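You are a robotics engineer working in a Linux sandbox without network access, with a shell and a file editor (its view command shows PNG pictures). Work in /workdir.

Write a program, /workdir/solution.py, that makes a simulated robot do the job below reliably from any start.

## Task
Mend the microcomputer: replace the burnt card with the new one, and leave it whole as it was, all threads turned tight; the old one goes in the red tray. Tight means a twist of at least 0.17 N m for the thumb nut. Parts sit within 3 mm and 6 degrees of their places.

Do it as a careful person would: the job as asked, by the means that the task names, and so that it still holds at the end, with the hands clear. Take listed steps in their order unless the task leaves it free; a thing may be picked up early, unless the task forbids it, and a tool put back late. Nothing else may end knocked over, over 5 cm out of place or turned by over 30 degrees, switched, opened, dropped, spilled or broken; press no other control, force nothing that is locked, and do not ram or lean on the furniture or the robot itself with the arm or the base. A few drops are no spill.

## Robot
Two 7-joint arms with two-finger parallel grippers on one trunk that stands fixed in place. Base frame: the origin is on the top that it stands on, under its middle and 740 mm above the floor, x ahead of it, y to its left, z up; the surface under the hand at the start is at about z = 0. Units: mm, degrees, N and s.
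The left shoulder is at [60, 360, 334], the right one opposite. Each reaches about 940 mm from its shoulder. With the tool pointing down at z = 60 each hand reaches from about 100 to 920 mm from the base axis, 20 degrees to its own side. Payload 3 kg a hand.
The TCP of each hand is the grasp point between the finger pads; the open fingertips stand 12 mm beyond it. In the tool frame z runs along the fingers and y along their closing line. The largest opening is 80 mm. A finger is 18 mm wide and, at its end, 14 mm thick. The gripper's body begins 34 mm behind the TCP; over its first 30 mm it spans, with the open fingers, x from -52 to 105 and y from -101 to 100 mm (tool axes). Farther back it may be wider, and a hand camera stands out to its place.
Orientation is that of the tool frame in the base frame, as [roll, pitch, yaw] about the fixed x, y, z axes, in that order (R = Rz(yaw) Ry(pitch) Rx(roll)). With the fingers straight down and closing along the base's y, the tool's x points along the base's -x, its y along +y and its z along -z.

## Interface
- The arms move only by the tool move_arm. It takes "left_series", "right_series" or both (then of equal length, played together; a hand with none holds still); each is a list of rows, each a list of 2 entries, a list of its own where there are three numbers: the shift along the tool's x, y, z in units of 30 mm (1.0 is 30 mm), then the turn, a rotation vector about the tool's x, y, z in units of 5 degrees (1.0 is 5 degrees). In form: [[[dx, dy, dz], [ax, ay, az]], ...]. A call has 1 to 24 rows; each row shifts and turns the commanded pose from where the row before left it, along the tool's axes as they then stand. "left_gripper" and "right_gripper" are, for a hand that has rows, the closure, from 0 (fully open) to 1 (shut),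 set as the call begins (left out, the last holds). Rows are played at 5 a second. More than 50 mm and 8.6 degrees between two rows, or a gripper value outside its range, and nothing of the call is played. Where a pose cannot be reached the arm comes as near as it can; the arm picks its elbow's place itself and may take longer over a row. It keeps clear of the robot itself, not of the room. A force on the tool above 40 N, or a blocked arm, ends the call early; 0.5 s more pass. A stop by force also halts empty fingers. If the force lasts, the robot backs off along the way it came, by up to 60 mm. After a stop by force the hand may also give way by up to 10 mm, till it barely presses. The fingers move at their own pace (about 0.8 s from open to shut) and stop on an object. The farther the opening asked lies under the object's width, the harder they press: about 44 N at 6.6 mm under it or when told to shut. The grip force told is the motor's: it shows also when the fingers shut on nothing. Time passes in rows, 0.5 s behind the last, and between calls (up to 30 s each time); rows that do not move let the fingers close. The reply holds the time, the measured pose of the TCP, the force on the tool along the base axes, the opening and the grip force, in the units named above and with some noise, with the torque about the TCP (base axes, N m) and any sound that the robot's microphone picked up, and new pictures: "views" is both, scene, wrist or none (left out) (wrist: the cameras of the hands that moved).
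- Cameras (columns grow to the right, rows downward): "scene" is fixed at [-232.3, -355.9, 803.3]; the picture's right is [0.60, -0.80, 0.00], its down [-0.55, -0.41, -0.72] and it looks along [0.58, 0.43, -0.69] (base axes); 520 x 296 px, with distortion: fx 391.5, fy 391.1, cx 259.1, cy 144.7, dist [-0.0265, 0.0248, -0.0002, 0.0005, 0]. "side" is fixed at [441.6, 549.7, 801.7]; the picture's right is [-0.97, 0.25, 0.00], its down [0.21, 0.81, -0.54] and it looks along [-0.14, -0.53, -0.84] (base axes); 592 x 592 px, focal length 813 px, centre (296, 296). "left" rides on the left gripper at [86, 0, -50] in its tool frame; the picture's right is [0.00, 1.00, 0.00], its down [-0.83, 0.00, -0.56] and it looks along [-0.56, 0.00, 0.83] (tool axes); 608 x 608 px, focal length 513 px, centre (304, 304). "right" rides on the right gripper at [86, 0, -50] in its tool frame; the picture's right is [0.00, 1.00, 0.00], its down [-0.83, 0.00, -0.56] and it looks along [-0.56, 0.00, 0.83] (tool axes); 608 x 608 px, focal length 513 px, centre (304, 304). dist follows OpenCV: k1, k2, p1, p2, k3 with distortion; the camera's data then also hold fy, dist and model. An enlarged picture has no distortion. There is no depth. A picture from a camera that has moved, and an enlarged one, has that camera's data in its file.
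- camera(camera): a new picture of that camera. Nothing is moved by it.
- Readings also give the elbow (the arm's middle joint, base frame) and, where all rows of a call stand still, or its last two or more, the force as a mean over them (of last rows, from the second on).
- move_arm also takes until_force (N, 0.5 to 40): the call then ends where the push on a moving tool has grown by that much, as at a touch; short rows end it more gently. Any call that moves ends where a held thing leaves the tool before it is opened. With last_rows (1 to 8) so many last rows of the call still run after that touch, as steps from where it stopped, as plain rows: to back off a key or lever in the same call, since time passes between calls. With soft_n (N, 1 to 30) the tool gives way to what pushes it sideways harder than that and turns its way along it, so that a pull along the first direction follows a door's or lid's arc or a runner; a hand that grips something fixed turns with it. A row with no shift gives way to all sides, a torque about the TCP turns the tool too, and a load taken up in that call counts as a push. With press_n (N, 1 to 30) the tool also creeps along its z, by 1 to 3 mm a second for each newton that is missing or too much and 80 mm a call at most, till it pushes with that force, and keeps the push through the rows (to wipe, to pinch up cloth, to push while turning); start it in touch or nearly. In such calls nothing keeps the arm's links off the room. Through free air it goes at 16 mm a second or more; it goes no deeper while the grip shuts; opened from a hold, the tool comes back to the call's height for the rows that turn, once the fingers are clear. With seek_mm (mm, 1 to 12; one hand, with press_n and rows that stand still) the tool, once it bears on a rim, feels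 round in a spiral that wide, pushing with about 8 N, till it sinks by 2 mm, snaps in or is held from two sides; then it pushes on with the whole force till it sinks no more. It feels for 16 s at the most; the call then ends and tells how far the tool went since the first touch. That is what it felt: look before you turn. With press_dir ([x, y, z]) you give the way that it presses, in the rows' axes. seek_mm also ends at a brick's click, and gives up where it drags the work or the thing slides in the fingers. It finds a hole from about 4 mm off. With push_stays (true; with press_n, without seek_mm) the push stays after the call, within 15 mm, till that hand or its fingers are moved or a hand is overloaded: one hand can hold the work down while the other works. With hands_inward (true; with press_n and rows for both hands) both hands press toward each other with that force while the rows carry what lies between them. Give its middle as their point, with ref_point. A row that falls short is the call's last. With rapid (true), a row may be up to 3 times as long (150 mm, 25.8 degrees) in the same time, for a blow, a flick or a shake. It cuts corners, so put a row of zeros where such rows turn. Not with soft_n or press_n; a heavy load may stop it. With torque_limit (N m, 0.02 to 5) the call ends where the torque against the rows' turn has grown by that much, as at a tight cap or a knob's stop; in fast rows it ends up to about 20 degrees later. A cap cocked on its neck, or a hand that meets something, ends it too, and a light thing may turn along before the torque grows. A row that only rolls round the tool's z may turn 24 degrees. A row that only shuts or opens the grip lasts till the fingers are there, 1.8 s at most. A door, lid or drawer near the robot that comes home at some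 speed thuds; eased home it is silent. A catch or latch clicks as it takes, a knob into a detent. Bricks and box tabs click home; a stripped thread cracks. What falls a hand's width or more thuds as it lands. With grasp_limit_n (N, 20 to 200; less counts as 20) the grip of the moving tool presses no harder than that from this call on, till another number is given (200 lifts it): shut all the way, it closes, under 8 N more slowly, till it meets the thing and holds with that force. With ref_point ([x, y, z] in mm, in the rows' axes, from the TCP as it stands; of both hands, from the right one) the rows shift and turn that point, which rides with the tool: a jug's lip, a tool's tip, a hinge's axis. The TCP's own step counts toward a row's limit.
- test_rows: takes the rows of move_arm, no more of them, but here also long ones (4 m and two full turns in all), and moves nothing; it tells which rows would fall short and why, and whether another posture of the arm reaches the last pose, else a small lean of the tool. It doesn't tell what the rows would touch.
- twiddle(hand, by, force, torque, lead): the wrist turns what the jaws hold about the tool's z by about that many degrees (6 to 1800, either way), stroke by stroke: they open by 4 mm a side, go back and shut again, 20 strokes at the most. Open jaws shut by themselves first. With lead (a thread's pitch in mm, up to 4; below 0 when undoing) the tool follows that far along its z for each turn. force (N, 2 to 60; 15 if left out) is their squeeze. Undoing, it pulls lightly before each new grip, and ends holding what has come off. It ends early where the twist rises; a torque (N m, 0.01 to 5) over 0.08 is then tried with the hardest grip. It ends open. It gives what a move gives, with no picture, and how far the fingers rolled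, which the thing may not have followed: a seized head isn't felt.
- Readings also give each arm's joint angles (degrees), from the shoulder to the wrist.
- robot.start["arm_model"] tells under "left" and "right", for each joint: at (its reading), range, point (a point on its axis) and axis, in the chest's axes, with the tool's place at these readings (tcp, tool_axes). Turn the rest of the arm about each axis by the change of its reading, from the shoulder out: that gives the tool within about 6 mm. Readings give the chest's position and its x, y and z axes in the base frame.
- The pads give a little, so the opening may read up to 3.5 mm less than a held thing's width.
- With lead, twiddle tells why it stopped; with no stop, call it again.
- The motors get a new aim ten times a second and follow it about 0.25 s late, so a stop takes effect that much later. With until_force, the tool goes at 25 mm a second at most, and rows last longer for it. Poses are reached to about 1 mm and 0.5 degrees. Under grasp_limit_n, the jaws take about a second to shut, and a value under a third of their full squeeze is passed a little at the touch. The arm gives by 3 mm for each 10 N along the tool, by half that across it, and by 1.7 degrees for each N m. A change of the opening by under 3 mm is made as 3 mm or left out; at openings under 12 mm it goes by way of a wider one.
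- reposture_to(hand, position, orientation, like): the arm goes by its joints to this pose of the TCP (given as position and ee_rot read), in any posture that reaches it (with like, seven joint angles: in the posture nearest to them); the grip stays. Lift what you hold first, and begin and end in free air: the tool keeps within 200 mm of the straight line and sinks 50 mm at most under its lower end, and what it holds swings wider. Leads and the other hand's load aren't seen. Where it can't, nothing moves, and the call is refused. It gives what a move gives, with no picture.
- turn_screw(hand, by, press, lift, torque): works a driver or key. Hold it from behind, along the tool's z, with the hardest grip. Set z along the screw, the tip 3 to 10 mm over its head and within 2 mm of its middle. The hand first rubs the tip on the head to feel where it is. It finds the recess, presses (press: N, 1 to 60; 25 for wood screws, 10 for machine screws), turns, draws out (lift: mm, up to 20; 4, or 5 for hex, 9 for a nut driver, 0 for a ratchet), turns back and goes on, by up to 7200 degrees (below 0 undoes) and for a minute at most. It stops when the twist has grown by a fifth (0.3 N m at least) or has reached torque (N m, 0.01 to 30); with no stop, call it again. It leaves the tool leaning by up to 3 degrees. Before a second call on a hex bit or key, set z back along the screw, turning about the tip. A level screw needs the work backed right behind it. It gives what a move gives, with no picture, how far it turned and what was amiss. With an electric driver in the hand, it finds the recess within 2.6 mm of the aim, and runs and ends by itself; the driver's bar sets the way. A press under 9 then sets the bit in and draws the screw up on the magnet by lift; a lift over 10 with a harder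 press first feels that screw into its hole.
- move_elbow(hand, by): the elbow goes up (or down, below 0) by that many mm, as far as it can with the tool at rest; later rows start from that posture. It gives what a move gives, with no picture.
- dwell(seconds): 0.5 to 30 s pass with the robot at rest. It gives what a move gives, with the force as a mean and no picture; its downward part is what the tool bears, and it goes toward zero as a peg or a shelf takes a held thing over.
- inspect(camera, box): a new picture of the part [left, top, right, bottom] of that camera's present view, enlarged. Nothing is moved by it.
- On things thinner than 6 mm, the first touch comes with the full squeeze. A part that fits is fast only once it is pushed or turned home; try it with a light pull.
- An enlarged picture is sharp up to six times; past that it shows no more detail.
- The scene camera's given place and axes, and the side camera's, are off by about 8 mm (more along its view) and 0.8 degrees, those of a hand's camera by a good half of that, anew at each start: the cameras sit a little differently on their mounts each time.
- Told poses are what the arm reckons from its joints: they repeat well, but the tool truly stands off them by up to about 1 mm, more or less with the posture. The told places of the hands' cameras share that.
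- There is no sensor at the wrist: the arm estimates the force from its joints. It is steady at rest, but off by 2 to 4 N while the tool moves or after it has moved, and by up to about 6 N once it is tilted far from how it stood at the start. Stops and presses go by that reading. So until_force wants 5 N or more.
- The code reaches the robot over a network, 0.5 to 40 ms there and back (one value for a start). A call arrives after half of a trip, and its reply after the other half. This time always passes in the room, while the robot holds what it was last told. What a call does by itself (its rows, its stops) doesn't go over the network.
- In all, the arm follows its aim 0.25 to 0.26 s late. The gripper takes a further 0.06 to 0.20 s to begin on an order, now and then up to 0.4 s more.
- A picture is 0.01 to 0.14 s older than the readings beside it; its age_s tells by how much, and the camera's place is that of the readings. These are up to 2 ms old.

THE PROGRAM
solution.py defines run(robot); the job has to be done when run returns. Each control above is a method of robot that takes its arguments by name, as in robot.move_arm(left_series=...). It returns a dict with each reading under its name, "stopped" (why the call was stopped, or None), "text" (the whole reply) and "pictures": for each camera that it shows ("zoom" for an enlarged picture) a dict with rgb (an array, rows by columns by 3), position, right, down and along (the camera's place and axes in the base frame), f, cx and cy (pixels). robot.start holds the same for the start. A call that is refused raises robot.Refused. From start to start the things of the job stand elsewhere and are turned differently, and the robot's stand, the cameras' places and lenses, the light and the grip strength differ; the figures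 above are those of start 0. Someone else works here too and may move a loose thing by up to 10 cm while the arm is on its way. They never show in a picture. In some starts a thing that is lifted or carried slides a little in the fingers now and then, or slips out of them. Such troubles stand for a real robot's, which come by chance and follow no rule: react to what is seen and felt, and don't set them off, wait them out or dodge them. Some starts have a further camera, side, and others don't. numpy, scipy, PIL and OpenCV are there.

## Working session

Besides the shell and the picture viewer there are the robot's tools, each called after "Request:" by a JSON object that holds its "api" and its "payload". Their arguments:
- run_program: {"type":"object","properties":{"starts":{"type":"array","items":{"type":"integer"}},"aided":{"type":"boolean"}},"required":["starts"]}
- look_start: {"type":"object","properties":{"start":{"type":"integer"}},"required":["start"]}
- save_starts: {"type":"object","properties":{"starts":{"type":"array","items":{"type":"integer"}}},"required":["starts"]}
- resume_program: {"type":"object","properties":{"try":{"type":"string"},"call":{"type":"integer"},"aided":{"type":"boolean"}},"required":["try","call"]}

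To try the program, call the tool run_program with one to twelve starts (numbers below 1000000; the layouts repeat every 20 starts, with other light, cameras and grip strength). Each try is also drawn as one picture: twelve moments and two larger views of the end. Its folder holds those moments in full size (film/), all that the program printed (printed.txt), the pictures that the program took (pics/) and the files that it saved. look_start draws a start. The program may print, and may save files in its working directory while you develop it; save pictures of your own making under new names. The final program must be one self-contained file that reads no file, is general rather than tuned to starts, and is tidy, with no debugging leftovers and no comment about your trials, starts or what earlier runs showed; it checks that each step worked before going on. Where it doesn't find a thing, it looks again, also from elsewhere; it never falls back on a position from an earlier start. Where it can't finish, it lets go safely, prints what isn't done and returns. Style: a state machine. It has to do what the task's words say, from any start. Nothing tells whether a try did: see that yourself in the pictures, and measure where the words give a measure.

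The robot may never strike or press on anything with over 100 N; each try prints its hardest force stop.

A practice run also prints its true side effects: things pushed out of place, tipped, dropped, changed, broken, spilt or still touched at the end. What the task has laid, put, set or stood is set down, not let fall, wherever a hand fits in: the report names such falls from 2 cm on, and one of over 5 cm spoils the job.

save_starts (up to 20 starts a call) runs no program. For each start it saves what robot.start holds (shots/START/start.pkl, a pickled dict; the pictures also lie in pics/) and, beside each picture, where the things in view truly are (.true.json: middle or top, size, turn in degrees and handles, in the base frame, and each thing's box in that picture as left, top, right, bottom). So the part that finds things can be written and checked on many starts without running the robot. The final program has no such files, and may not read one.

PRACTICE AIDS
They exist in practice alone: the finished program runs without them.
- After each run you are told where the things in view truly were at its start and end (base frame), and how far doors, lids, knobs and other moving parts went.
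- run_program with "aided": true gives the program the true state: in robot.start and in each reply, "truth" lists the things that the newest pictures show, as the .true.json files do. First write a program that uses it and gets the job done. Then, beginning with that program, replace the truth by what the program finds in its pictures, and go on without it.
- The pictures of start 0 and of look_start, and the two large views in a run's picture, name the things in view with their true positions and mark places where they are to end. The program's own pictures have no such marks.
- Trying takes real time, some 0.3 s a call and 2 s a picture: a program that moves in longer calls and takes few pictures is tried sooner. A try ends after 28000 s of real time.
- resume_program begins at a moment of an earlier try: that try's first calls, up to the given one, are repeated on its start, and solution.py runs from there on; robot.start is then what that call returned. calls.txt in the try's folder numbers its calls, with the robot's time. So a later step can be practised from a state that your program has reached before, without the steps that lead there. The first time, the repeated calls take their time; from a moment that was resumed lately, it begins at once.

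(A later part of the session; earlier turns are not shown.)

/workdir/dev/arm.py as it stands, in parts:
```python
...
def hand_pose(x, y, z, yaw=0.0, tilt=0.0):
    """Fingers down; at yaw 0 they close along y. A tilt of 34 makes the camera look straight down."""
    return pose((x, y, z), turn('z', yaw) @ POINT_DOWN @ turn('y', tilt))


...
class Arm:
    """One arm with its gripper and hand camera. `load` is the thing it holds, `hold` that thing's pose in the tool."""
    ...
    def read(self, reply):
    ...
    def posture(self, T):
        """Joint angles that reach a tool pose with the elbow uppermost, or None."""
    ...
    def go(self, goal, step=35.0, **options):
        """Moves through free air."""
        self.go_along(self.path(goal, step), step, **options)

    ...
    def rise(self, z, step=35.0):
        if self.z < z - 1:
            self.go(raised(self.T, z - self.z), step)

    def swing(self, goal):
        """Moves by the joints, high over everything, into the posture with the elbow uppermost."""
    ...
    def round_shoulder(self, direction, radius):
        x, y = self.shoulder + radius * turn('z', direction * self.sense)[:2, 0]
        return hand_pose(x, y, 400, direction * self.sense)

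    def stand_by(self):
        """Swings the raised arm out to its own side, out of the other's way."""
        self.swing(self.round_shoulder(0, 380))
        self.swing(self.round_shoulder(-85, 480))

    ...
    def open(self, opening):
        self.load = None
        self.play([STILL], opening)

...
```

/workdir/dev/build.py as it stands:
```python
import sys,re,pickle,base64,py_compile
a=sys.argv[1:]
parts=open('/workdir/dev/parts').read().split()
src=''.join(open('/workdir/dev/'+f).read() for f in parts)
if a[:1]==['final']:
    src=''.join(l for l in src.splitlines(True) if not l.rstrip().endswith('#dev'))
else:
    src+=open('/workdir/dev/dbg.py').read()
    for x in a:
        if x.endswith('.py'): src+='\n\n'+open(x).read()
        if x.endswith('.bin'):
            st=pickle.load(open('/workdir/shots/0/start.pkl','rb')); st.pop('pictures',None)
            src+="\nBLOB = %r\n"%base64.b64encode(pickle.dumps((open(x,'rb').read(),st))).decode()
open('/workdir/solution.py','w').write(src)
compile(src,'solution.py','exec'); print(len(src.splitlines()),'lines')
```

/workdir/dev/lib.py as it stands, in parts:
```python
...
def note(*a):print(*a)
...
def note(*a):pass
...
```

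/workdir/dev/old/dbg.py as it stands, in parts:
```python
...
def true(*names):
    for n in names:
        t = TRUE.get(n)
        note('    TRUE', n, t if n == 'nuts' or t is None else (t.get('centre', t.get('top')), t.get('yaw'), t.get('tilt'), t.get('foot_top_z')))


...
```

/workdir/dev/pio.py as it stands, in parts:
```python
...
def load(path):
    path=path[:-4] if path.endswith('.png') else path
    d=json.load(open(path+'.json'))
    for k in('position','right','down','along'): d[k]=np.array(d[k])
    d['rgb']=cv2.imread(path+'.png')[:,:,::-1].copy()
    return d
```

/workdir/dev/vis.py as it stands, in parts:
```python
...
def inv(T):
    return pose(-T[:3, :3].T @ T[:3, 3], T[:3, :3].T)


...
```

```bash
cd /workdir/dev; ./py <<'EOF'
import json
for s in range(20):
    d={}
    for f in glob.glob(f'/workdir/shots/{s}/pics/*.true.json'):
        j=json.load(open(f)); 
        for t in (j if isinstance(j,list) else j.get('things',j.get('truth',[]))): d[t['name']]=t
    g=lambda n:(d[n].get('centre',d[n].get('top'))[:2],d[n].get('yaw')) if n in d else None
    c=g('new card') or g('card stand')
    print(s,g('cage lid')[0],c,c and int(np.hypot(c[0][0]-60,c[0][1]-360)),g('red tray'))
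a=Arm(FakeRobot,'left')
for z in (18,80,150,250):
    print(z,[(r,a.posture(hand_pose(60+r,360,z,-45))[[1,3,5]].round().tolist()) for r in (300,350,440,550,650,740) if a.posture(hand_pose(60+r,360,z,-45)) is not None])
EOF
cat > h_t1.py <<'EOF'
def rows_to(arm, goal):
    path = arm.path(goal, 60); rows=[]
    for A,B in zip(path[:-1],path[1:]):
        D=inv(A)@B; rows.append([(D[:3,3]/30).tolist(),(Rot.from_matrix(D[:3,:3]).as_rotvec(degrees=True)/5).tolist()])
    return rows
def hook(job):
    def run(*a):
        L,R=job.left,job.right
        for a in (L,R): a.rise(400)
        L.stand_by()
        R.swing(R.round_shoulder(0,380)); R.swing(hand_pose(280,90,360,90)); R.go(hand_pose(280,100,200,90))
        first_=True
        for standby in ((-85,480),(-85,640)):
            L.swing(L.round_shoulder(*standby)); note('standby',standby)
            for z in (78,125,215):
                for yaw,tilt in ((88,0),(88,-15),(60,0),(145,0),(185,0)):
                    goal=hand_pose(*(np.array([60,360])+130*np.array([181,-124])/219),z,yaw,tilt)
                    start=hand_pose(*(np.array([60,360])+330*np.array([181,-124])/219),z,yaw,tilt)
                    rows=rows_to(R,start)[:14] if len(rows_to(R,start))<=14 else None
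                    n=len(rows); D=inv(start)@goal
                    rows+= [[(D[:3,3]/300).tolist(),[0,0,0]]]*10
                    r=job.robot.test_rows(right_series=rows)
                    if first_: note(list(r.keys())); first_=False
                    note(z,yaw,tilt,n,r['text'][:330].replace('\n',' | '))
        r=job.robot.move_elbow(hand='right',by=200); R.read(r); note(r['text'][-300:])
    job.run=run
EOF
python build.py h_t1.py
```

```text
0 [280.0, -10.0] ([276.0, 155.0], -83.0) 297 ([260.0, -205.0], 100.0)
1 [180.0, 40.0] ([89.0, 186.0], -96.0) 176 ([114.0, -157.0], 69.0)
2 [280.0, 90.0] ([241.0, 236.0], -92.0) 219 ([213.0, -75.0], 79.0)
3 [230.0, -10.0] ([178.0, 128.0], -95.0) 260 ([195.0, -215.0], 98.0)
4 [280.0, -10.0] ([180.0, 170.0], -76.0) 224 ([230.0, -189.0], -110.0)
5 [230.0, -10.0] ([196.0, 158.0], -74.0) 243 ([259.0, -207.0], -56.0)
6 [280.0, -10.0] ([157.0, 144.0], -77.0) 236 ([324.0, -213.0], -89.0)
7 [280.0, 90.0] ([156.0, 141.0], -102.0) 239 ([249.0, -94.0], 98.0)
8 [230.0, -60.0] ([139.0, 103.0], -106.0) 268 ([206.0, -231.0], 80.0)
9 [180.0, 40.0] ([198.0, 197.0], -109.0) 213 ([161.0, -127.0], 100.0)
10 [280.0, 90.0] ([144.0, 150.0], -61.0) 226 ([174.0, -77.0], 93.0)
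11 [280.0, -10.0] ([309.0, 138.0], -113.0) 333 ([306.0, -196.0], -83.0)
12 [230.0, 40.0] ([269.0, 215.0], -66.0) 254 ([247.0, -162.0], -180.0)
13 [280.0, 40.0] ([292.0, 207.0], -72.0) 277 ([332.0, -161.0], -94.0)
14 [230.0, -10.0] ([145.0, 136.0], -127.0) 239 ([290.0, -222.0], -84.0)
15 [180.0, -10.0] ([128.0, 171.0], -86.0) 200 ([140.0, -199.0], 114.0)
16 [280.0, 90.0] ([152.0, 185.0], -81.0) 197 ([326.0, -106.0], -88.0)
17 [230.0, 40.0] ([313.0, 206.0], -126.0) 296 ([305.0, -158.0], -69.0)
18 [230.0, 90.0] ([102.0, 117.0], -128.0) 246 ([263.0, -102.0], 118.0)
19 [230.0, 90.0] ([272.0, 271.0], -87.0) 229 ([176.0, -107.0], 90.0)
18 [(300, [16.0, 169.0, -5.0]), (350, [18.0, 161.0, 0.0]), (440, [24.0, 146.0, 10.0]), (550, [34.0, 125.0, 22.0]), (650, [45.0, 102.0, 33.0]), (740, [59.0, 73.0, 47.0])]
80 [(300, [-2.0, 173.0, 9.0]), (350, [3.0, 165.0, 12.0]), (440, [13.0, 148.0, 19.0]), (550, [25.0, 127.0, 28.0]), (650, [37.0, 104.0, 39.0]), (740, [52.0, 76.0, 51.0])]
150 [(300, [-22.0, 174.0, 28.0]), (350, [-12.0, 165.0, 27.0]), (440, [1.0, 149.0, 30.0]), (550, [16.0, 127.0, 37.0]), (650, [30.0, 104.0, 46.0]), (740, [46.0, 77.0, 57.0])]
250 [(300, [-40.0, 168.0, 52.0]), (350, [-29.0, 160.0, 48.0]), (440, [-12.0, 145.0, 47.0]), (550, [6.0, 124.0, 50.0]), (650, [22.0, 101.0, 57.0]), (740, [40.0, 72.0, 68.0])]
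1881 lines
```

Request:
{"api": "run_program", "payload": {"starts": [42], "aided": true}}

```text
start 42: the program ran to its end; ended at 16 s after 40 calls; force stops 0; side effects: none; picture: runs/016_start42/film.png
truly, at the start (base frame, mm): cage lid middle [280.0, 90.0, 115.0], turned -90.0 degrees; processor card middle [280.0, 132.0, 66.0], turned -90.0 degrees; new card middle [241.0, 236.0, 41.0], turned -92.0 degrees; program card middle [280.0, 76.0, 66.0], turned -90.0 degrees; serial card middle [280.0, 48.0, 66.0], turned -90.0 degrees; thumb nut middle [280.0, 162.0, 114.0], turned -90.0 degrees; thumb nut middle [280.0, 18.0, 114.0], turned -90.0 degrees; burnt card middle [280.0, 104.0, 66.0], turned -90.0 degrees; red tray top [213.0, -75.0, 4.0], turned 79.0 degrees; leaflet middle [616.0, 37.0, 133.0], turned -100.0 degrees; leaflet middle [640.0, -420.0, 133.0], turned -90.0 degrees; card stand middle [241.0, 237.0, 22.0], turned -92.0 degrees; white rig board middle [423.0, -260.0, 11.0], turned -88.0 degrees
truly, at the end (base frame, mm): cage lid middle [280.0, 90.0, 115.0], turned -90.0 degrees; processor card middle [280.0, 132.0, 66.0], turned -90.0 degrees; new card middle [241.0, 236.0, 41.0], turned -92.0 degrees; program card middle [280.0, 76.0, 66.0], turned -90.0 degrees; serial card middle [280.0, 48.0, 66.0], turned -90.0 degrees; thumb nut middle [280.0, 162.0, 114.0], turned -90.0 degrees; thumb nut middle [280.0, 18.0, 114.0], turned -90.0 degrees; burnt card middle [280.0, 104.0, 66.0], turned -90.0 degrees; red tray top [213.0, -75.0, 4.0], turned 79.0 degrees; card cage middle [280.0, 90.0, 58.0], turned -90.0 degrees; card stand middle [241.0, 237.0, 22.0], turned -92.0 degrees; red tray middle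 [213.0, -75.0, 13.0], turned -101.0 degrees; leaflet middle [616.0, 37.0, 133.0], turned -100.0 degrees; nylon spacer middle [261.0, -207.0, 8.0], turned -90.0 degrees; red rig board middle [333.0, -260.0, 11.0], turned -93.0 degrees; white rig board middle [423.0, -260.0, 11.0], turned -88.0 degrees
```

```bash
cd /workdir/dev; grep -v "^  #" ../runs/016_start42/log.txt | cut -c1-330 | awk 'NR<6{print;next}{print substr($0,1,200)}'
```

```text
standby (-85, 480)
['stopped', 'text', 'right hand would fall short', 'truth', 'pictures']
78 88 0 3 right hand would fall short: row 11, 12, 13 (row 11: the arm would meet the robot's body; short by 20.0 mm and 0.0 degrees; no clear posture reaches the last pose from here)
78 88 -15 3 right hand would fall short: row 11, 12, 13 (row 11: the arm would meet the robot's body; short by 9.0 mm and 0.0 degrees; no clear posture reaches the last pose from here)
78 60 0 4 right hand would fall short: row 11, 12, 13, 14 (row 11: the arm would meet the robot's body; short by 18.0 mm and 0.0 degrees; no clear posture reaches the last pose from here)
78 145 0 7 right hand would fall short: row 15, 16, 17 (row 15: the arm would meet the other arm; short by 6.0 mm and 0.0 degrees; no clear posture reaches the last pose from here; it does with the to
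78 185 0 12 right hand would fall short: row 20, 21, 22 (row 20: the arm would meet the other arm; short by 6.0 mm and 0.0 degrees; no clear posture reaches the last pose from here)
125 88 0 2 right hand would fall short: row 10, 11, 12 (row 10: the arm would meet the other arm; short by 12.0 mm and 0.0 degrees; no clear posture reaches the last pose from here)
125 88 -15 3 right hand would fall short: row 12, 13 (row 12: the arm would meet the robot's body; short by 8.0 mm and 0.0 degrees; no clear posture reaches the last pose from here)
125 60 0 4 right hand would fall short: row 12, 13, 14 (row 12: the arm would meet the other arm; short by 13.0 mm and 0.0 degrees; no clear posture reaches the last pose from here)
125 145 0 7 right hand would fall short: row 15, 16, 17 (row 15: the arm would meet the other arm; short by 11.0 mm and 0.0 degrees; no clear posture reaches the last pose from here; it does with the 
125 185 0 12 right hand would fall short: row 20, 21, 22 (row 20: the arm would meet the other arm; short by 11.0 mm and 0.0 degrees; no clear posture reaches the last pose from here)
215 88 0 2 right hand would fall short: row 10, 11, 12 (row 10: the arm would meet the other arm; short by 14.0 mm and 0.0 degrees; no clear posture reaches the last pose from here; it does with the t
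215 88 -15 3 right hand would fall short: row 12, 13 (row 12: the arm would meet the other arm; short by 5.0 mm and 0.0 degrees; no clear posture reaches the last pose from here; it does with the tool
215 60 0 4 right hand would fall short: row 10, 11, 12, 13, 14 (row 10: the arm would meet the other arm; short by 19.0 mm and 0.0 degrees; no clear posture reaches the last pose from here)
215 145 0 7 right hand would fall short: row 15, 16, 17 (row 15: the arm would meet the other arm; short by 14.0 mm and 0.0 degrees; no clear posture reaches the last pose from here; it does with the 
215 185 0 12 right hand would fall short: row 18, 19, 20, 21, 22 (row 18: the arm would meet the other arm; short by 10.0 mm and 0.0 degrees; no clear posture reaches the last pose from here)
standby (-85, 640)
78 88 0 3 right hand would fall short: row 11, 12, 13 (row 11: the arm would meet the robot's body; short by 20.0 mm and 0.0 degrees; no clear posture reaches the last pose from here)
78 88 -15 3 right hand would fall short: row 11, 12, 13 (row 11: the arm would meet the robot's body; short by 9.0 mm and 0.0 degrees; no clear posture reaches the last pose from here)
78 60 0 4 right hand would fall short: row 11, 12, 13, 14 (row 11: the arm would meet the robot's body; short by 18.0 mm and 0.0 degrees; no clear posture reaches the last pose from here)
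78 145 0 7 right hand would fall short: row 16, 17 (row 16: the arm would meet the other arm; short by 18.0 mm and 0.0 degrees; no clear posture reaches the last pose from here; it does with the tool 
78 185 0 12 right hand would fall short: row 21, 22 (row 21: the arm would meet the other arm; short by 16.0 mm and 0.0 degrees; no clear posture reaches the last pose from here)
125 88 0 2 right hand would fall short: row 11, 12 (row 11: the arm would meet the other arm; short by 22.0 mm and 0.0 degrees; no clear posture reaches the last pose from here)
125 88 -15 3 right hand would fall short: row 12, 13 (row 12: the arm would meet the robot's body; short by 8.0 mm and 0.0 degrees; no clear posture reaches the last pose from here)
125 60 0 4 right hand would fall short: row 13, 14 (row 13: the arm would meet the other arm; short by 20.0 mm and 0.0 degrees; no clear posture reaches the last pose from here)
125 145 0 7 right hand would fall short: row 16, 17 (row 16: the arm would meet the other arm; short by 20.0 mm and 0.0 degrees; no clear posture reaches the last pose from here; it does with the tool
125 185 0 12 right hand would fall short: row 20, 21, 22 (row 20: the arm would meet the other arm; short by 4.0 mm and 0.0 degrees; no clear posture reaches the last pose from here)
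215 88 0 2 right hand would fall short: row 10, 11, 12 (row 10: the arm would meet the other arm; short by 4.0 mm and 0.0 degrees; no clear posture reaches the last pose from here; it does with the to
215 88 -15 3 right hand would fall short: row 13 (row 13: the arm would meet the other arm; short by 16.0 mm and 0.0 degrees; no clear posture reaches the last pose from here; it does with the tool tu
215 60 0 4 right hand would fall short: row 10, 11, 12, 13, 14 (row 10: the arm would meet the other arm; short by 6.0 mm and 0.0 degrees; no clear posture reaches the last pose from here)
215 145 0 7 right hand would fall short: row 15, 16, 17 (row 15: the arm would meet the other arm; short by 6.0 mm and 0.0 degrees; no clear posture reaches the last pose from here; it does with the t
215 185 0 12 right hand would fall short: row 18, 19, 20, 21, 22 (row 18: the arm would meet the other arm; short by 5.0 mm and 0.0 degrees; no clear posture reaches the last pose from here)
ght_width: 80.0
right_grasp_force: 0.0
right_joint angles: [60.4, 4.6, 4.1, 134.3, -0.2, 41.0, -25.5]
right_elbow: [107.8, -263.9, 641.9]
right hand out of reach, approached as far as the arm can: row 1
chest position: [0.0, 0.0, 333.9]
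chest axes: [[1.0, 0.0, 0.0], [0.0, 1.0, 0.0], [0.0, 0.0, 1.0]]
END
```

```bash
cd /workdir/dev; ls; wc -l vis.py lidvis.py arm.py things.py room.py job.py dbg.py build.py; cat arm.py
```

```text
_t.py
arm.py
base.py
build.py
build.sh
dbg.py
e1.py
e10.py
e2.py
e3.py
e4.py
e5.py
e6.py
e7.py
e8.py
e9.py
ed.py
h_t1.py
job.py
kin.py
lg.sh
lib.py
lidvis.py
lq.sh
mont.py
old
parts
pio.py
pm.py
py
room.py
t1.py
t2.py
t3.py
t4.py
t5.py
t6.py
t7.py
things.py
tools.py
vis.py
vis_old.py
  345 vis.py
   68 lidvis.py
  223 arm.py
  317 things.py
  101 room.py
  689 job.py
  110 dbg.py
   15 build.py
 1868 total


POINT_DOWN = turn('y', 180)
STILL = [[0, 0, 0], [0, 0, 0]]
FINGERTIP = 13.3
HAND_BODY = np.vstack([block((-20, 20), (-101, 101), (-34, -34), 20), block((-52, -52), (-18, 18), (-85, -45), 20),
                       block((70, 105), (-15, 15), (-36, -36), 18), block((-30, 30), (-101, 101), (-100, -100), 40)]
                      + [arc((0, 0, z), radius, count=16).points for radius, z in ((88, -105), (70, -170), (70, -250))])


class Trouble(Exception):
    """A step did not go as it should."""


def hand_pose(x, y, z, yaw=0.0, tilt=0.0):
    """Fingers down; at yaw 0 they close along y. A tilt of 34 makes the camera look straight down."""
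    return pose((x, y, z), turn('z', yaw) @ POINT_DOWN @ turn('y', tilt))


def lean_of(hold):
    """The tilt of the hand at which a thing held like this is upright."""
    return np.degrees(np.arctan2(hold[0, 2], -hold[2, 2]))


def finger_cloud(opening):
    finger = block((-9, 9), (opening / 2 + 2, opening / 2 + 14), (-8, FINGERTIP), 12)
    return np.vstack([finger, finger * (1, -1, 1)])


class Arm:
    """One arm with its gripper and hand camera. `load` is the thing it holds, `hold` that thing's pose in the tool."""

    def __init__(self, robot, hand):
        self.robot, self.hand = robot, hand
        self.sense = 1 if hand == 'right' else -1
        model = robot.start['arm_model'][hand]
        chest = pose(robot.start['chest position'], np.transpose(robot.start['chest axes']))
        self.pivots, self.axes = carry(chest, model['point']), model['axis'] @ chest[:3, :3].T
        self.home, self.home_angles = chest @ pose(model['tcp'], np.transpose(model['tool_axes'])), model['at']
        self.limits = np.transpose(model['range'])
        self.shoulder = self.pivots[0, :2]
        self.mount = self.load = self.hold = None
        self.barred, self.twisted = [], False
        self.read(robot.start)

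    def read(self, reply):
        self.reply = reply
        self.T = pose(reply[self.hand + '_position'],
                      Rot.from_euler('xyz', reply[self.hand + '_ee_rot'], degrees=True).as_matrix())
        self.width = reply[self.hand + '_width']
        trace(self)  #dev
        if self.load and (self.width < 0.6 * self.load.width or 'left the tool' in (reply['stopped'] or '')):
            thing, self.load = self.load, None
            thing.lose(self.T @ self.hold)
            raise Trouble(f'the {thing.name} slipped out of the fingers')
        return reply['stopped']

    @property
    def z(self):
        return self.T[2, 3]

    @property
    def cloud(self):
        """Points on the hand and its load, in the tool frame."""
        return np.vstack([HAND_BODY, finger_cloud(self.width)] + ([carry(self.hold, self.load.cloud)] if self.load else []))

    def bearing(self, p):
        """Direction and distance of a point from the shoulder's upright axis."""
        d = np.asarray(p)[..., :2] - self.shoulder
        return np.degrees(np.arctan2(d[..., 1], d[..., 0])), np.hypot(d[..., 0], d[..., 1])

    def roll_range(self, p):
        """The lowest and highest yaw that the wrist allows at a point."""
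        middle = self.bearing(p)[0] + 45 * self.sense
        return middle - 140, middle + 140

    def heading(self, T):
        """The yaw of a tool pose, counted so that the wrist never has to pass its stop."""
        middle = np.mean(self.roll_range(T[..., :3, 3]), 0)
        return middle + wrap(np.degrees(np.arctan2(-T[..., 0, 1], T[..., 1, 1])) - middle)

    def strain(self, T):
        """A cost for tool poses near the limits of the arm or near the robot itself; infinite beyond the limits."""
        wrist = T[..., :3, 3] - 207 * T[..., :3, 2]
        radius = self.bearing(wrist)[1]
        trunk, other = (np.linalg.norm(wrist[..., :2] - place, axis=-1) for place in (0, self.shoulder * (1, -1)))
        roll = np.abs(self.heading(T) - np.mean(self.roll_range(T[..., :3, 3]), 0))
        cost = (10 * (ramp(radius, 325, 280) + ramp(radius, 690, 760) + ramp(roll, 115, 145)) + roll / 60
                + 20 * (ramp(trunk, 160, 110) + ramp(other, 270, 190)))
        return np.where((radius > 280) & (radius < 760) & (roll < 145), cost, np.inf)

    def tool_at(self, angles):
        T = pose()
        turns = Rot.from_rotvec(self.axes * np.subtract(angles, self.home_angles)[:, None], degrees=True)
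        for pivot, R in zip(self.pivots, turns.as_matrix()):
            T = T @ pose(pivot - R @ pivot, R)
        return T @ self.home

    def posture(self, T):
        """Joint angles that reach a tool pose with the elbow uppermost, or None."""
        if np.isinf(self.strain(T)):
            return None

        def errors(angles):
            miss = inv(T) @ self.tool_at(angles)
            return np.r_[miss[:3, 3], 3 * Rot.from_matrix(miss[:3, :3]).as_rotvec(degrees=True), 0.03 * angles[2]]

        direction = self.bearing(carry(T, (0, 0, -207)))[0]
        start = np.array([self.sense * direction, 0, 0, 130, 0, 50, self.sense * (direction - self.heading(T))])
        low, high = self.limits.copy()
        low[2], high[2] = -25, 25
        found = least_squares(errors, np.clip(start, low + 1, high - 1), bounds=(low, high), x_scale=30, max_nfev=30)
        return found.x if np.abs(found.fun[:6]).max() < 1 else None

    def reaches(self, T):
        """True if the arm can come down on a pose, and has not fallen short of one like it before."""
        if any(np.linalg.norm((T - other)[:2, 3]) < 45 and angle_between(T, other) < 22 for other in self.barred):
            return False
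        return self.posture(T) is not None and self.posture(raised(T, 70)) is not None

    def path(self, goal, step, finer=1):
        """Poses along the straight line to a goal, or along an arc where the line passes too near the shoulder."""
        ends = (self.T, goal)
        places = np.array([T[:3, 3] for T in ends])
        yaws = [self.heading(T) for T in ends]
        leans = [turn('z', -yaw) @ T[:3, :3] for yaw, T in zip(yaws, ends)]
        lean = Rot.from_matrix(leans[0].T @ leans[1]).as_rotvec()
        angle = abs(yaws[1] - yaws[0]) + np.degrees(np.linalg.norm(lean))
        count = finer * int(np.ceil(max(np.linalg.norm(places[1] - places[0]) / step, angle / 8.4, 1)))
        points = np.linspace(*places, count + 1)
        directions, radii = self.bearing(places)
        if self.bearing(points)[1].min() < min(320, *radii) - 2:
            directions, radii = np.radians(np.linspace(*directions, count + 1)), np.linspace(*radii, count + 1)
            points[:, :2] = self.shoulder + radii[:, None] * np.c_[np.cos(directions), np.sin(directions)]
        return np.array([pose(point, turn('z', np.interp(s, (0, 1), yaws)) @ leans[0] @ Rot.from_rotvec(s * lean).as_matrix())
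                         for point, s in zip(points, np.linspace(0, 1, count + 1))])

    def play(self, rows, opening=None, **options):
        """Plays rows. Returns why they were stopped, or None."""
        if opening is not None:
            options[self.hand + '_gripper'] = float(1 - opening / 80)
        for start in range(0, len(rows), 24):
            stopped = self.read(self.robot.move_arm(**{self.hand + '_series': rows[start:start + 24]}, **options))
            if stopped:
                return stopped
        return None

    def follow(self, path, step, **options):
        """Moves from the present pose through all of a path but its first pose. True if something stopped the hand."""
        poses, rows = [self.T], []
        for T in path[1:]:
            count = int(np.ceil(distance(T, poses[-1]) / (1.3 * step))) or 1
            turned = Rot.from_matrix(poses[-1][:3, :3].T @ T[:3, :3]).as_rotvec() / count
            for point in np.linspace(poses[-1][:3, 3], T[:3, 3], count + 1)[1:]:
                rows.append([(carry(inv(poses[-1]), point) / 30).tolist(), (np.degrees(turned) / 5).tolist()])
                poses.append(pose(point, poses[-1][:3, :3] @ Rot.from_rotvec(turned).as_matrix()))
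        if self.play(rows, **options):
            return True
        if distance(self.T, path[-1]) > 8 or angle_between(self.T, path[-1]) > 5:
            self.barred, self.twisted = self.barred + [path[-1]], True
            raise Trouble(f'the {self.hand} hand did not get where it was sent')
        return False

    def go_along(self, path, step, **options):
        if self.follow(path, step, **options):
            raise Trouble(f'something was in the way of the {self.hand} hand')

    def go(self, goal, step=35.0, **options):
        """Moves through free air."""
        self.go_along(self.path(goal, step), step, **options)

    def descend(self, goal):
        """Moves toward a pose near things, ready to stop."""
        self.go(goal, 5, until_force=9)

    def feel(self, goal, force=6.0, step=2.0):
        """Moves slowly toward a pose. True if something stopped the hand on the way."""
        return self.follow(self.path(goal, step), step, until_force=force)

    def rise(self, z, step=35.0):
        if self.z < z - 1:
            self.go(raised(self.T, z - self.z), step)

    def swing(self, goal):
        """Moves by the joints, high over everything, into the posture with the elbow uppermost."""
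        angles = self.posture(goal)
        if angles is None:
            raise Trouble(f'a place is out of the {self.hand} arm\'s reach')
        self.read(self.robot.reposture_to(
            hand=self.hand, position=goal[:3, 3].tolist(), like=angles.tolist(),
            orientation=Rot.from_matrix(goal[:3, :3]).as_euler('xyz', degrees=True).tolist()))
        self.twisted = False

    def round_shoulder(self, direction, radius):
        x, y = self.shoulder + radius * turn('z', direction * self.sense)[:2, 0]
        return hand_pose(x, y, 400, direction * self.sense)

    def stand_by(self):
        """Swings the raised arm out to its own side, out of the other's way."""
        self.swing(self.round_shoulder(0, 380))
        self.swing(self.round_shoulder(-85, 480))

    def roll_to(self, yaw, **options):
        """Turns about the fingers' axis. Returns why it was stopped, or None."""
        degrees = self.heading(self.T) - yaw
        count = int(np.ceil(abs(degrees) / 23.9)) or 1
        return self.play([[[0, 0, 0], [0, 0, degrees / count / 5]]] * count, **options)

    def open(self, opening):
        self.load = None
        self.play([STILL], opening)

    def shut(self, thing):
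        """Grips a thing. True if the fingers stopped at about its width."""
        self.play([STILL], 0, grasp_limit_n=thing.squeeze)
        return 0.6 * thing.width < self.width < thing.width + 4

    def look(self, at_load=False):
        """A new picture, in which the fingers count as screens; so does the load, unless it is what is looked at."""
        screens = [(FINGER, self.T @ pose(R=turn('z', side)) @ pose((0, self.width / 2, 0))) for side in (0, 180)]
        if self.load and not at_load:
            screens += [(solid, self.T @ self.hold) for solid in self.load.solids]
        return View(self.robot.camera(camera=self.hand)['pictures'][self.hand], self.mount, screens)
```

```bash
cd /workdir/dev; sed -n 1,420p job.py
```

```text
STAND = block((-42, 42), (-24, 24), (-32, -32))
PITCH, THREAD = 1.0, 6.3
LOW_TILTS, PIVOT_TILTS = (-25, 50), (-46, 70)


class Job:
    """The state machine and what it knows of the bench."""

    def __init__(self, robot):
        self.robot = robot
        self.left, self.right = Arm(robot, 'left'), Arm(robot, 'right')
        self.arm, self.room, self.slot, self.presses, self.misses = self.left, None, None, 0, []
        self.cage, self.lid, self.tray = Cage('cage'), Lid('lid'), Tray('red tray')
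        self.old, self.new = BurntCard('burnt card'), Card('new card')
        self.nuts = right, left = Nut('right nut', -1), Nut('left nut', 1)
        # A nut is turned by the arm from the other side, whose wrist has room to roll there.
        self.usual = {right: self.left, left: self.right, self.lid: self.left, self.old: self.left, self.new: self.right}
        self.states = {
            'survey the bench': (self.survey,),
            'undo the right nut': (self.undo, right),
            'put the right nut aside': (self.park, right),
            'undo the left nut': (self.undo, left),
            'put the left nut aside': (self.park, left),
            'put the lid aside': (self.park, self.lid),
            'pull the burnt card': (self.pull,),
            'lay the burnt card in the tray': (self.scrap,),
            'put the new card in its slot': (self.insert,),
            'press the new card home': (self.seat,),
            'put the lid on': (self.close,),
            'set the right nut on its stud': (self.set_nut, right),
            'tighten the right nut': (self.tighten, right),
            'set the left nut on its stud': (self.set_nut, left),
            'tighten the left nut': (self.tighten, left),
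            'take the hands away': (self.withdraw,),
        }

    def run(self, state='survey the bench'):
        """Each state checks its own result. It returns a state to go back to, or None to go on; trouble repeats it."""
        names, entries = list(self.states), Counter()
        while state:
            entries[state] += 1
            if entries[state] > 9:
                return self.give_up(names[names.index(state):])
            action, *things = self.states[state]
            mark(self, state)  #dev
            try:
                state = action(*things) or (names + [None])[names.index(state) + 1]
            except (Trouble, self.robot.Refused) as trouble:
                print(f'{state}: {trouble}')
                note('TROUBLE', state, trouble)  #dev
                self.back_off()
        print('The microcomputer is mended.')

    def trying(self):
        return suppress(Trouble, self.robot.Refused)

    def back_off(self):
        arm = self.arm
        with self.trying():
            if not arm.load and 8 < arm.width < 45:
                arm.open(arm.width + 10)
            if arm.z < 220:
                arm.feel(raised(arm.T, 45), 12, 5)
        if arm.twisted and self.room:
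            with self.trying():
                arm.rise(320)
            with self.trying():
                if arm.z > 250:
                    arm.swing(self.over_cage(arm, 360))

    def give_up(self, undone):
        arm = self.arm
        with self.trying():
            if arm.load:
                self.put_down()
        with self.trying():
            if arm.load:
                arm.feel(raised(arm.T, -arm.z), 6, 4)
        with self.trying():
            if arm.load:
                self.release()
        with self.trying():
            self.withdraw()
        print('Not done:', '; '.join(undone))

    # Moving about

    def over_cage(self, arm, z, y=0.0):
        """A tool pose above the cage, with the camera on the arm's own side."""
        return self.cage.last @ hand_pose(0, y, z - LID_TOP, 90 * arm.sense)

    def travel(self, goal, **options):
        """Brings the working hand to a pose: up, over whatever stands between, and down."""
        arm = self.arm
        step = 25 if arm.load else 35
        path = arm.path(goal, step, 3)
        safe = np.maximum(self.room.safe_heights(path, arm.cloud), 0 if arm.load else 150)
        safe = np.minimum(np.maximum.accumulate(safe), np.maximum.accumulate(safe[::-1])[::-1])
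        path[:, 2, 3] = np.maximum(path[:, 2, 3], maximum_filter1d(safe, 7, mode='nearest'))
        arm.rise(path[0, 2, 3], step)
        arm.go_along(path[::3], step, **options)
        if arm.z > goal[2, 3] + 2:
            arm.descend(goal) if arm.load else arm.go(goal, 20)

    def other(self, arm):
        return self.right if arm is self.left else self.left

    def use(self, arm):
        """Makes this the working arm."""
        if arm is not self.arm:
            self.withdraw()
            self.arm = arm
            arm.swing(arm.round_shoulder(0, 380))
            arm.swing(self.over_cage(arm, 360))
        if arm.mount is None:
            self.calibrate()
        return arm

    def withdraw(self):
        if self.room:
            self.travel(self.over_cage(self.arm, 360))
        self.arm.stand_by()

    # Looking

    def found(self, thing, T):
        """Notes where a thing is, and with it whatever it stands in or carries."""
        thing.T = thing.last = upright(*T[:3, 3], yaw_of(T)) if tilt_of(T) < thing.level else T
        self.room.place(thing.name, carry(T, thing.cloud))
        compare(thing)  #dev
        if thing is self.new and tilt_of(T) < 10 and abs(T[2, 3] - 76) < 8:
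            self.room.place('stand', carry(T, STAND))
        if thing is self.cage and self.cage.closed:
            self.found(self.lid, T)
            for nut in self.nuts:
                if nut.height is not None:
                    self.on_stud(nut, nut.height)

    def stud(self, nut, height):
        """The pose of a nut on its stud, this high above its seat."""
        return self.cage.T @ pose((0, nut.side * STUD_Y, nut.LENGTH + height))

    def on_stud(self, nut, height):
        nut.height = height
        self.found(nut, self.stud(nut, height))

    def calibrate(self):
        """Finds where the working hand's camera truly sits, from three views of the closed lid."""
        arm, views = self.arm, []
        arm.go(self.over_cage(arm, 300))
        for _, T in self.cage.guesses([arm.look()]):
            self.cage.last = T
        arm.go(self.over_cage(arm, 220))
        middle = arm.heading(arm.T)
        for yaw in (middle - 90 * arm.sense, middle + 90 * arm.sense, middle):
            arm.roll_to(yaw)
            views.append(arm.look())
        result = calibrate(views, self.cage.last)
        if result is None:
            raise Trouble('the lid is not seen clearly')
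        arm.mount, self.cage.T = result
        self.cage.last = self.cage.T
        note('    mount', show(arm.mount))  #dev

    def confirm(self, thing):
        """Checks that a thing is still where it was, and measures it anew. Returns the picture."""
        view, before = self.arm.look(), thing.T
        merit, T = thing.measure(view)
        if merit < 0.5:
            thing.lose()
            raise Trouble(f'the {thing.name} is not where it was')
        self.found(thing, T)
        if distance(T, before) > 10:
            raise Trouble(f'the {thing.name} has moved')
        return view

    def see_cage(self, arm, z, y=0.0):
        """Measures the cage, which stands loose, with the arm that is to work on it."""
        self.locate(self.cage)
        self.travel(self.over_cage(self.use(arm), z, y))
        return self.confirm(self.cage)

    def regard(self):
        """Measures how the load lies in the fingers."""
        arm, thing = self.arm, self.arm.load
        share, hold = thing.fit_in_hand(arm.look(at_load=True), arm.T, arm.hold)
        if share > 0.5:
            arm.hold = hold
        note('    hold', show(arm.hold), 'lean %.1f share %.2f' % (lean_of(arm.hold), share)); compare(thing, arm.T @ arm.hold)  #dev

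    def views_of(self, place, height):
        """Pictures of a place from two sides, by an arm that can take them; none if neither can."""
        eye = pose((86, 0, -50))
        level = np.array([upright(*place, yaw) @ hand_pose(64 - 0.45 * height, 0, height) for yaw in range(0, 360, 20)])
        for arm in [self.arm] if self.arm.load else [self.arm, self.other(self.arm)]:
            tools = level.copy()
            tools[:, 2, 3] = np.maximum(tools[:, 2, 3], self.room.safe_heights(tools, arm.cloud))
            sights = np.linspace(place, (tools @ eye)[:, :3, 3], 16, axis=1)[:, 2:]
            costs = (arm.strain(tools) + (tools - level)[:, 2, 3] / 8 + 12 * (self.room.gap(sights, 4) < 0)
                     + np.abs(arm.heading(tools) - arm.heading(arm.T)) / 90)
            chosen = []
            for T in tools[np.argsort(costs)[:np.sum(costs < 22)]]:
                if all(angle_between(T, other) > 70 for other in chosen) and arm.reaches(T):
                    chosen.append(T)
                if len(chosen) == 2:
                    self.use(arm)
                    return [self.travel(T, opening=None if arm.load else 80) or arm.look() for T in chosen]
        return []

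    def candidates(self, thing, views, near=None):
        """Rough poses of a thing in two pictures, best first. The other nut does not count."""
        taken = [nut.middle for nut in self.nuts if thing in self.nuts and nut.T is not None]
        guesses = [guess for pair in (views, views[::-1]) if pair for guess in thing.guesses(pair, near)]
        return sorted(((score, T) for score, T in guesses if score > 0.35
                       and all(np.linalg.norm(carry(T, thing.centre) - place) > 14 for place in taken)), key=first, reverse=True)

    def examine(self, thing, place):
        """Looks closely at a place. True if the thing is there."""
        views, best = self.views_of(place, 150), (0, None)
        for score, T in self.candidates(thing, views, place)[:10]:
            merit, T = thing.refit(views, T, (18, 10, 6, 3, 2))
            best = max(best, (merit + score / 2 + 0.04 * thing.kept_turn(T), T), key=first)
        note('    examine', thing.name, place, round(best[0], 2), show(best[1]))  #dev
        if best[0] > 1.0:
            self.found(thing, best[1])
        return thing.T is not None

    def places_to_examine(self, thing):
        """Under its last place; then wherever something like it shows, over wider and wider rings about that."""
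        near, tried = thing.middle, []
        yield np.r_[near[:2], min(near[2], self.room.height(near[None], 12) + 15)]
        for radius, count in ((0, 1), (170, 6), (340, 10)):
            for place in arc(near * (1, 1, 0), radius, count=count).points:
                for score, T in self.candidates(thing, self.views_of(place, 290))[:4]:
                    spot = carry(T, thing.centre)
                    if all(np.linalg.norm(spot - other) > 25 for other in tried):
                        tried.append(spot)
                        yield spot

    def locate(self, thing):
        """Seeks a thing that is lost. A nut may turn out to have fallen on its stud."""
        if thing.T is not None or thing is self.arm.load:
            return
        if not any(self.examine(thing, place) for place in self.places_to_examine(thing)):
            raise Trouble(f'the {thing.name} cannot be found')
        if thing in self.nuts and thing.bottom > LID_TOP - 5 and tilt_of(thing.T) < 20:
            self.see_cage(self.arm, 200)
            offset = carry(inv(self.stud(thing, 0)), thing.T[:3, 3])
            if np.hypot(*offset[:2]) < 4 and offset[2] < THREAD + 3:
                self.on_stud(thing, offset[2])

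    # Taking and putting

    def able(self, thing, arm, hold):
        """True if this arm can bring a thing to its place, holding it this way round."""
        if thing in (self.lid, self.new):
            goal = self.cage.last if thing is self.lid else self.cage.slot(self.slot)
            yaw = arm.heading(goal @ inv(hold))
            return np.isfinite(arm.strain(hand_pose(*goal[:3, 3], yaw)))
        return arm is self.usual[thing]

    def hindrance(self, thing, arm, hold):
        """0 for a hold in which a thing can go to its place; else a cost for the changes of grip it needs."""
        lean, across = lean_of(hold), abs(hold[1, 2])
        beyond = max(thing.leans[0] - lean, lean - thing.leans[1], 0)
        return 30 * (not self.able(thing, arm, hold)) + (30 + beyond / 3) * (beyond > 0) + 90 * across * (across > 0.3)

    def plan_grip(self, thing):
        """The arm and tool pose of the best way to take a thing."""
        tools = np.array(thing.grips(thing.T))
        self.room.remove(thing.name)
        crowding = np.maximum(*(self.room.crowding(drawn_back(tools, back), thing.opening) for back in (0, 25)))
        self.room.place(thing.name, carry(thing.T, thing.cloud))
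        options = []
        for cost, T in zip(crowding[crowding < 100], tools[crowding < 100]):
            hold = inv(T) @ thing.T
            cost += 0.15 * abs(lean_of(hold)) + 30 * abs(hold[1, 2])
            cost += 12 * sum(distance(T, miss) < 15 and angle_between(T, miss) < 12 for miss in self.misses)
            options += [(cost + arm.strain(T) + 8 * (arm is not self.usual[thing]) + self.hindrance(thing, arm, hold), arm, T)
                        for arm in (self.left, self.right)]
        for cost, arm, T in sorted(options, key=first):
            if arm.reaches(T) and arm.reaches(drawn_back(T, 45)):
                note('    grip', arm.hand, round(cost, 1), show(T))  #dev
                return arm, T
        raise Trouble(f'there is no way to take the {thing.name}')

    def take(self, thing):
        self.locate(thing)
        arm, grip = self.plan_grip(thing)
        self.use(arm)
        self.travel(drawn_back(grip, 45), opening=thing.opening)
        self.confirm(thing)
        self.grasp(thing, min(thing.grips(thing.T), key=lambda T: angle_between(T, grip)))
        self.lift()

    def grasp(self, thing, grip):
        arm = self.arm
        arm.go(drawn_back(grip, 35), 10)
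        touched = arm.feel(drawn_back(grip, 6), 9, 5) or arm.feel(grip, 6, 1.5)
        missed = distance(arm.T, grip) > 3.5
        if touched:
            arm.go(drawn_back(arm.T, 2))
        if missed or not arm.shut(thing):
            thing.lose()
            self.misses.append(grip)
            raise Trouble(f'the fingers missed the {thing.name}')
        self.hold(thing)

    def hold(self, thing):
        self.arm.load, self.arm.hold = thing, thing.squared(inv(self.arm.T) @ thing.T)
        self.room.remove(thing.name)
        if thing is self.lid:
            self.cage.closed = False

    def lift(self):
        """Lifts the load clear of its seat. A card that stands askew is first set straight, so that it does not bind."""
        arm, thing = self.arm, self.arm.load
        T = arm.T @ arm.hold
        if isinstance(thing, Card) and 3 < tilt_of(T) < 25:
            straight = upright(*carry(T, (0, 0, -55)), yaw_of(T)) @ pose((0, 0, 55))
            arm.feel(straight @ inv(arm.hold), 10)
        if arm.feel(raised(arm.T, thing.lift), thing.pull, 2.5):
            arm.feel(raised(arm.T, -thing.lift), thing.pull, 2)
            self.release()
            thing.lose()
            raise Trouble(f'the {thing.name} is caught')
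        if isinstance(thing, Card):
            self.regard()

    def lower(self, goal):
        """Lowers the load till it touches; that has to be at about the goal's height."""
        arm = self.arm
        if arm.feel(raised(goal, 10), 9, 5):
            raise Trouble(f'something was in the way of the {arm.load.name}')
        arm.feel(raised(goal, -8), 5, 1.2)

    def release(self):
        """Lets the load go where it is and draws the hand back."""
        arm, thing = self.arm, self.arm.load
        self.found(thing, arm.T @ arm.hold)
        arm.open(thing.opening)
        arm.go(drawn_back(arm.T, 45), 15)

    def resting(self, tilt):
        """The tool pose over the origin, at this tilt, in which the hand or its load just touches the bench."""
        tool = hand_pose(0, 0, 0, 0, tilt)
        return raised(tool, -carry(tool, self.arm.cloud)[:, 2].min())

    def touch_bench(self, tool, *next_uses):
        """Sets the load on a free spot that also suits the first of the next uses (arm, tool pose) that it can."""
        arm, thing = self.arm, self.arm.load
        footprint = carry(tool @ arm.hold, thing.cloud)
        spots = (self.room.free_spot([(arm, raised(tool, 4)), use], footprint, thing.opening) for use in next_uses)
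        spot = next((spot for spot in spots if spot is not None), None)
        note('    spot', show(spot))  #dev
        if spot is None:
            raise Trouble(f'there is no room for the {thing.name}')
        self.room.place('doubtful spot', carry(spot, footprint) * (1, 1, 0))
        self.travel(raised(spot @ tool, 30))
        self.lower(spot @ tool)
        self.room.remove('doubtful spot')

    def put_down(self):
        """Puts the load on the bench, as nearly at rest as the hand allows, where it can be taken in a better grip."""
        arm, thing, lean = self.arm, self.arm.load, lean_of(self.arm.hold)
        wanted = min((wrap(lean + rest) for rest in thing.rests), key=lambda tilt: abs(tilt - 15))
        tilt = np.clip(wanted, *LOW_TILTS)
        again = hand_pose(0, 0, 18, 0, np.clip(wrap(tilt - lean), *LOW_TILTS))
        taker = arm if self.able(thing, arm, arm.hold) else self.other(arm)
        self.touch_bench(self.resting(tilt), (taker, again), (arm, again), (arm, raised(self.resting(tilt), 4)))
        self.release()
        if abs(wanted - tilt) > 5 or tilt_of(thing.T) > 15:
            thing.lose()
        else:
            self.confirm(thing)

    def pivot(self):
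        """Stands the card on the bench and, gripping it lightly, swings the hand about its tab till it is in line."""
        arm, card, lean = self.arm, self.arm.load, lean_of(self.arm.hold)
        hinge = carry(arm.hold, (0, 0, -5))
        swung = pose(hinge) @ pose(R=turn('y', -lean)) @ pose(-hinge)
        self.touch_bench(self.resting(lean), (arm, self.resting(lean) @ swung))
        count = int(np.ceil(abs(lean) / 12))
        for _ in range(count):
            arm.play([STILL] + [[[0, 0, 0], [0, -lean / count / 20, 0]]] * 4, 0, grasp_limit_n=20,
                     ref_point=hinge.tolist(), press_n=8, press_dir=(-arm.T[2, :3]).tolist())
        arm.hold = inv(swung) @ arm.hold
        arm.shut(card)
        arm.go(raised(arm.T, 20), 5)
        self.regard()

    def fetch(self, thing):
        """Gets a thing into a hand that can bring it to its place; if need be, by way of the bench."""
        for _ in range(6):
            if self.arm.load is not thing:
                self.take(thing)
            arm = self.arm
            if not self.hindrance(thing, arm, arm.hold):
                return arm
            if thing is self.new and self.able(thing, arm, arm.hold) and PIVOT_TILTS[0] < lean_of(arm.hold) < PIVOT_TILTS[1]:
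                self.pivot()
            else:
                self.put_down()
        raise Trouble(f'the {thing.name} cannot be got into a good grip')

    def aim(self, thing):
        """Measures the load once more, over its place."""
        self.regard()
        if self.hindrance(thing, self.arm, self.arm.hold):
            raise Trouble(f'the {thing.name} has turned in the fingers')

    # The states

    def survey(self):
        arm, views = self.left, []
        for either in (self.left, self.right):
            either.rise(400)
        self.right.stand_by()
```

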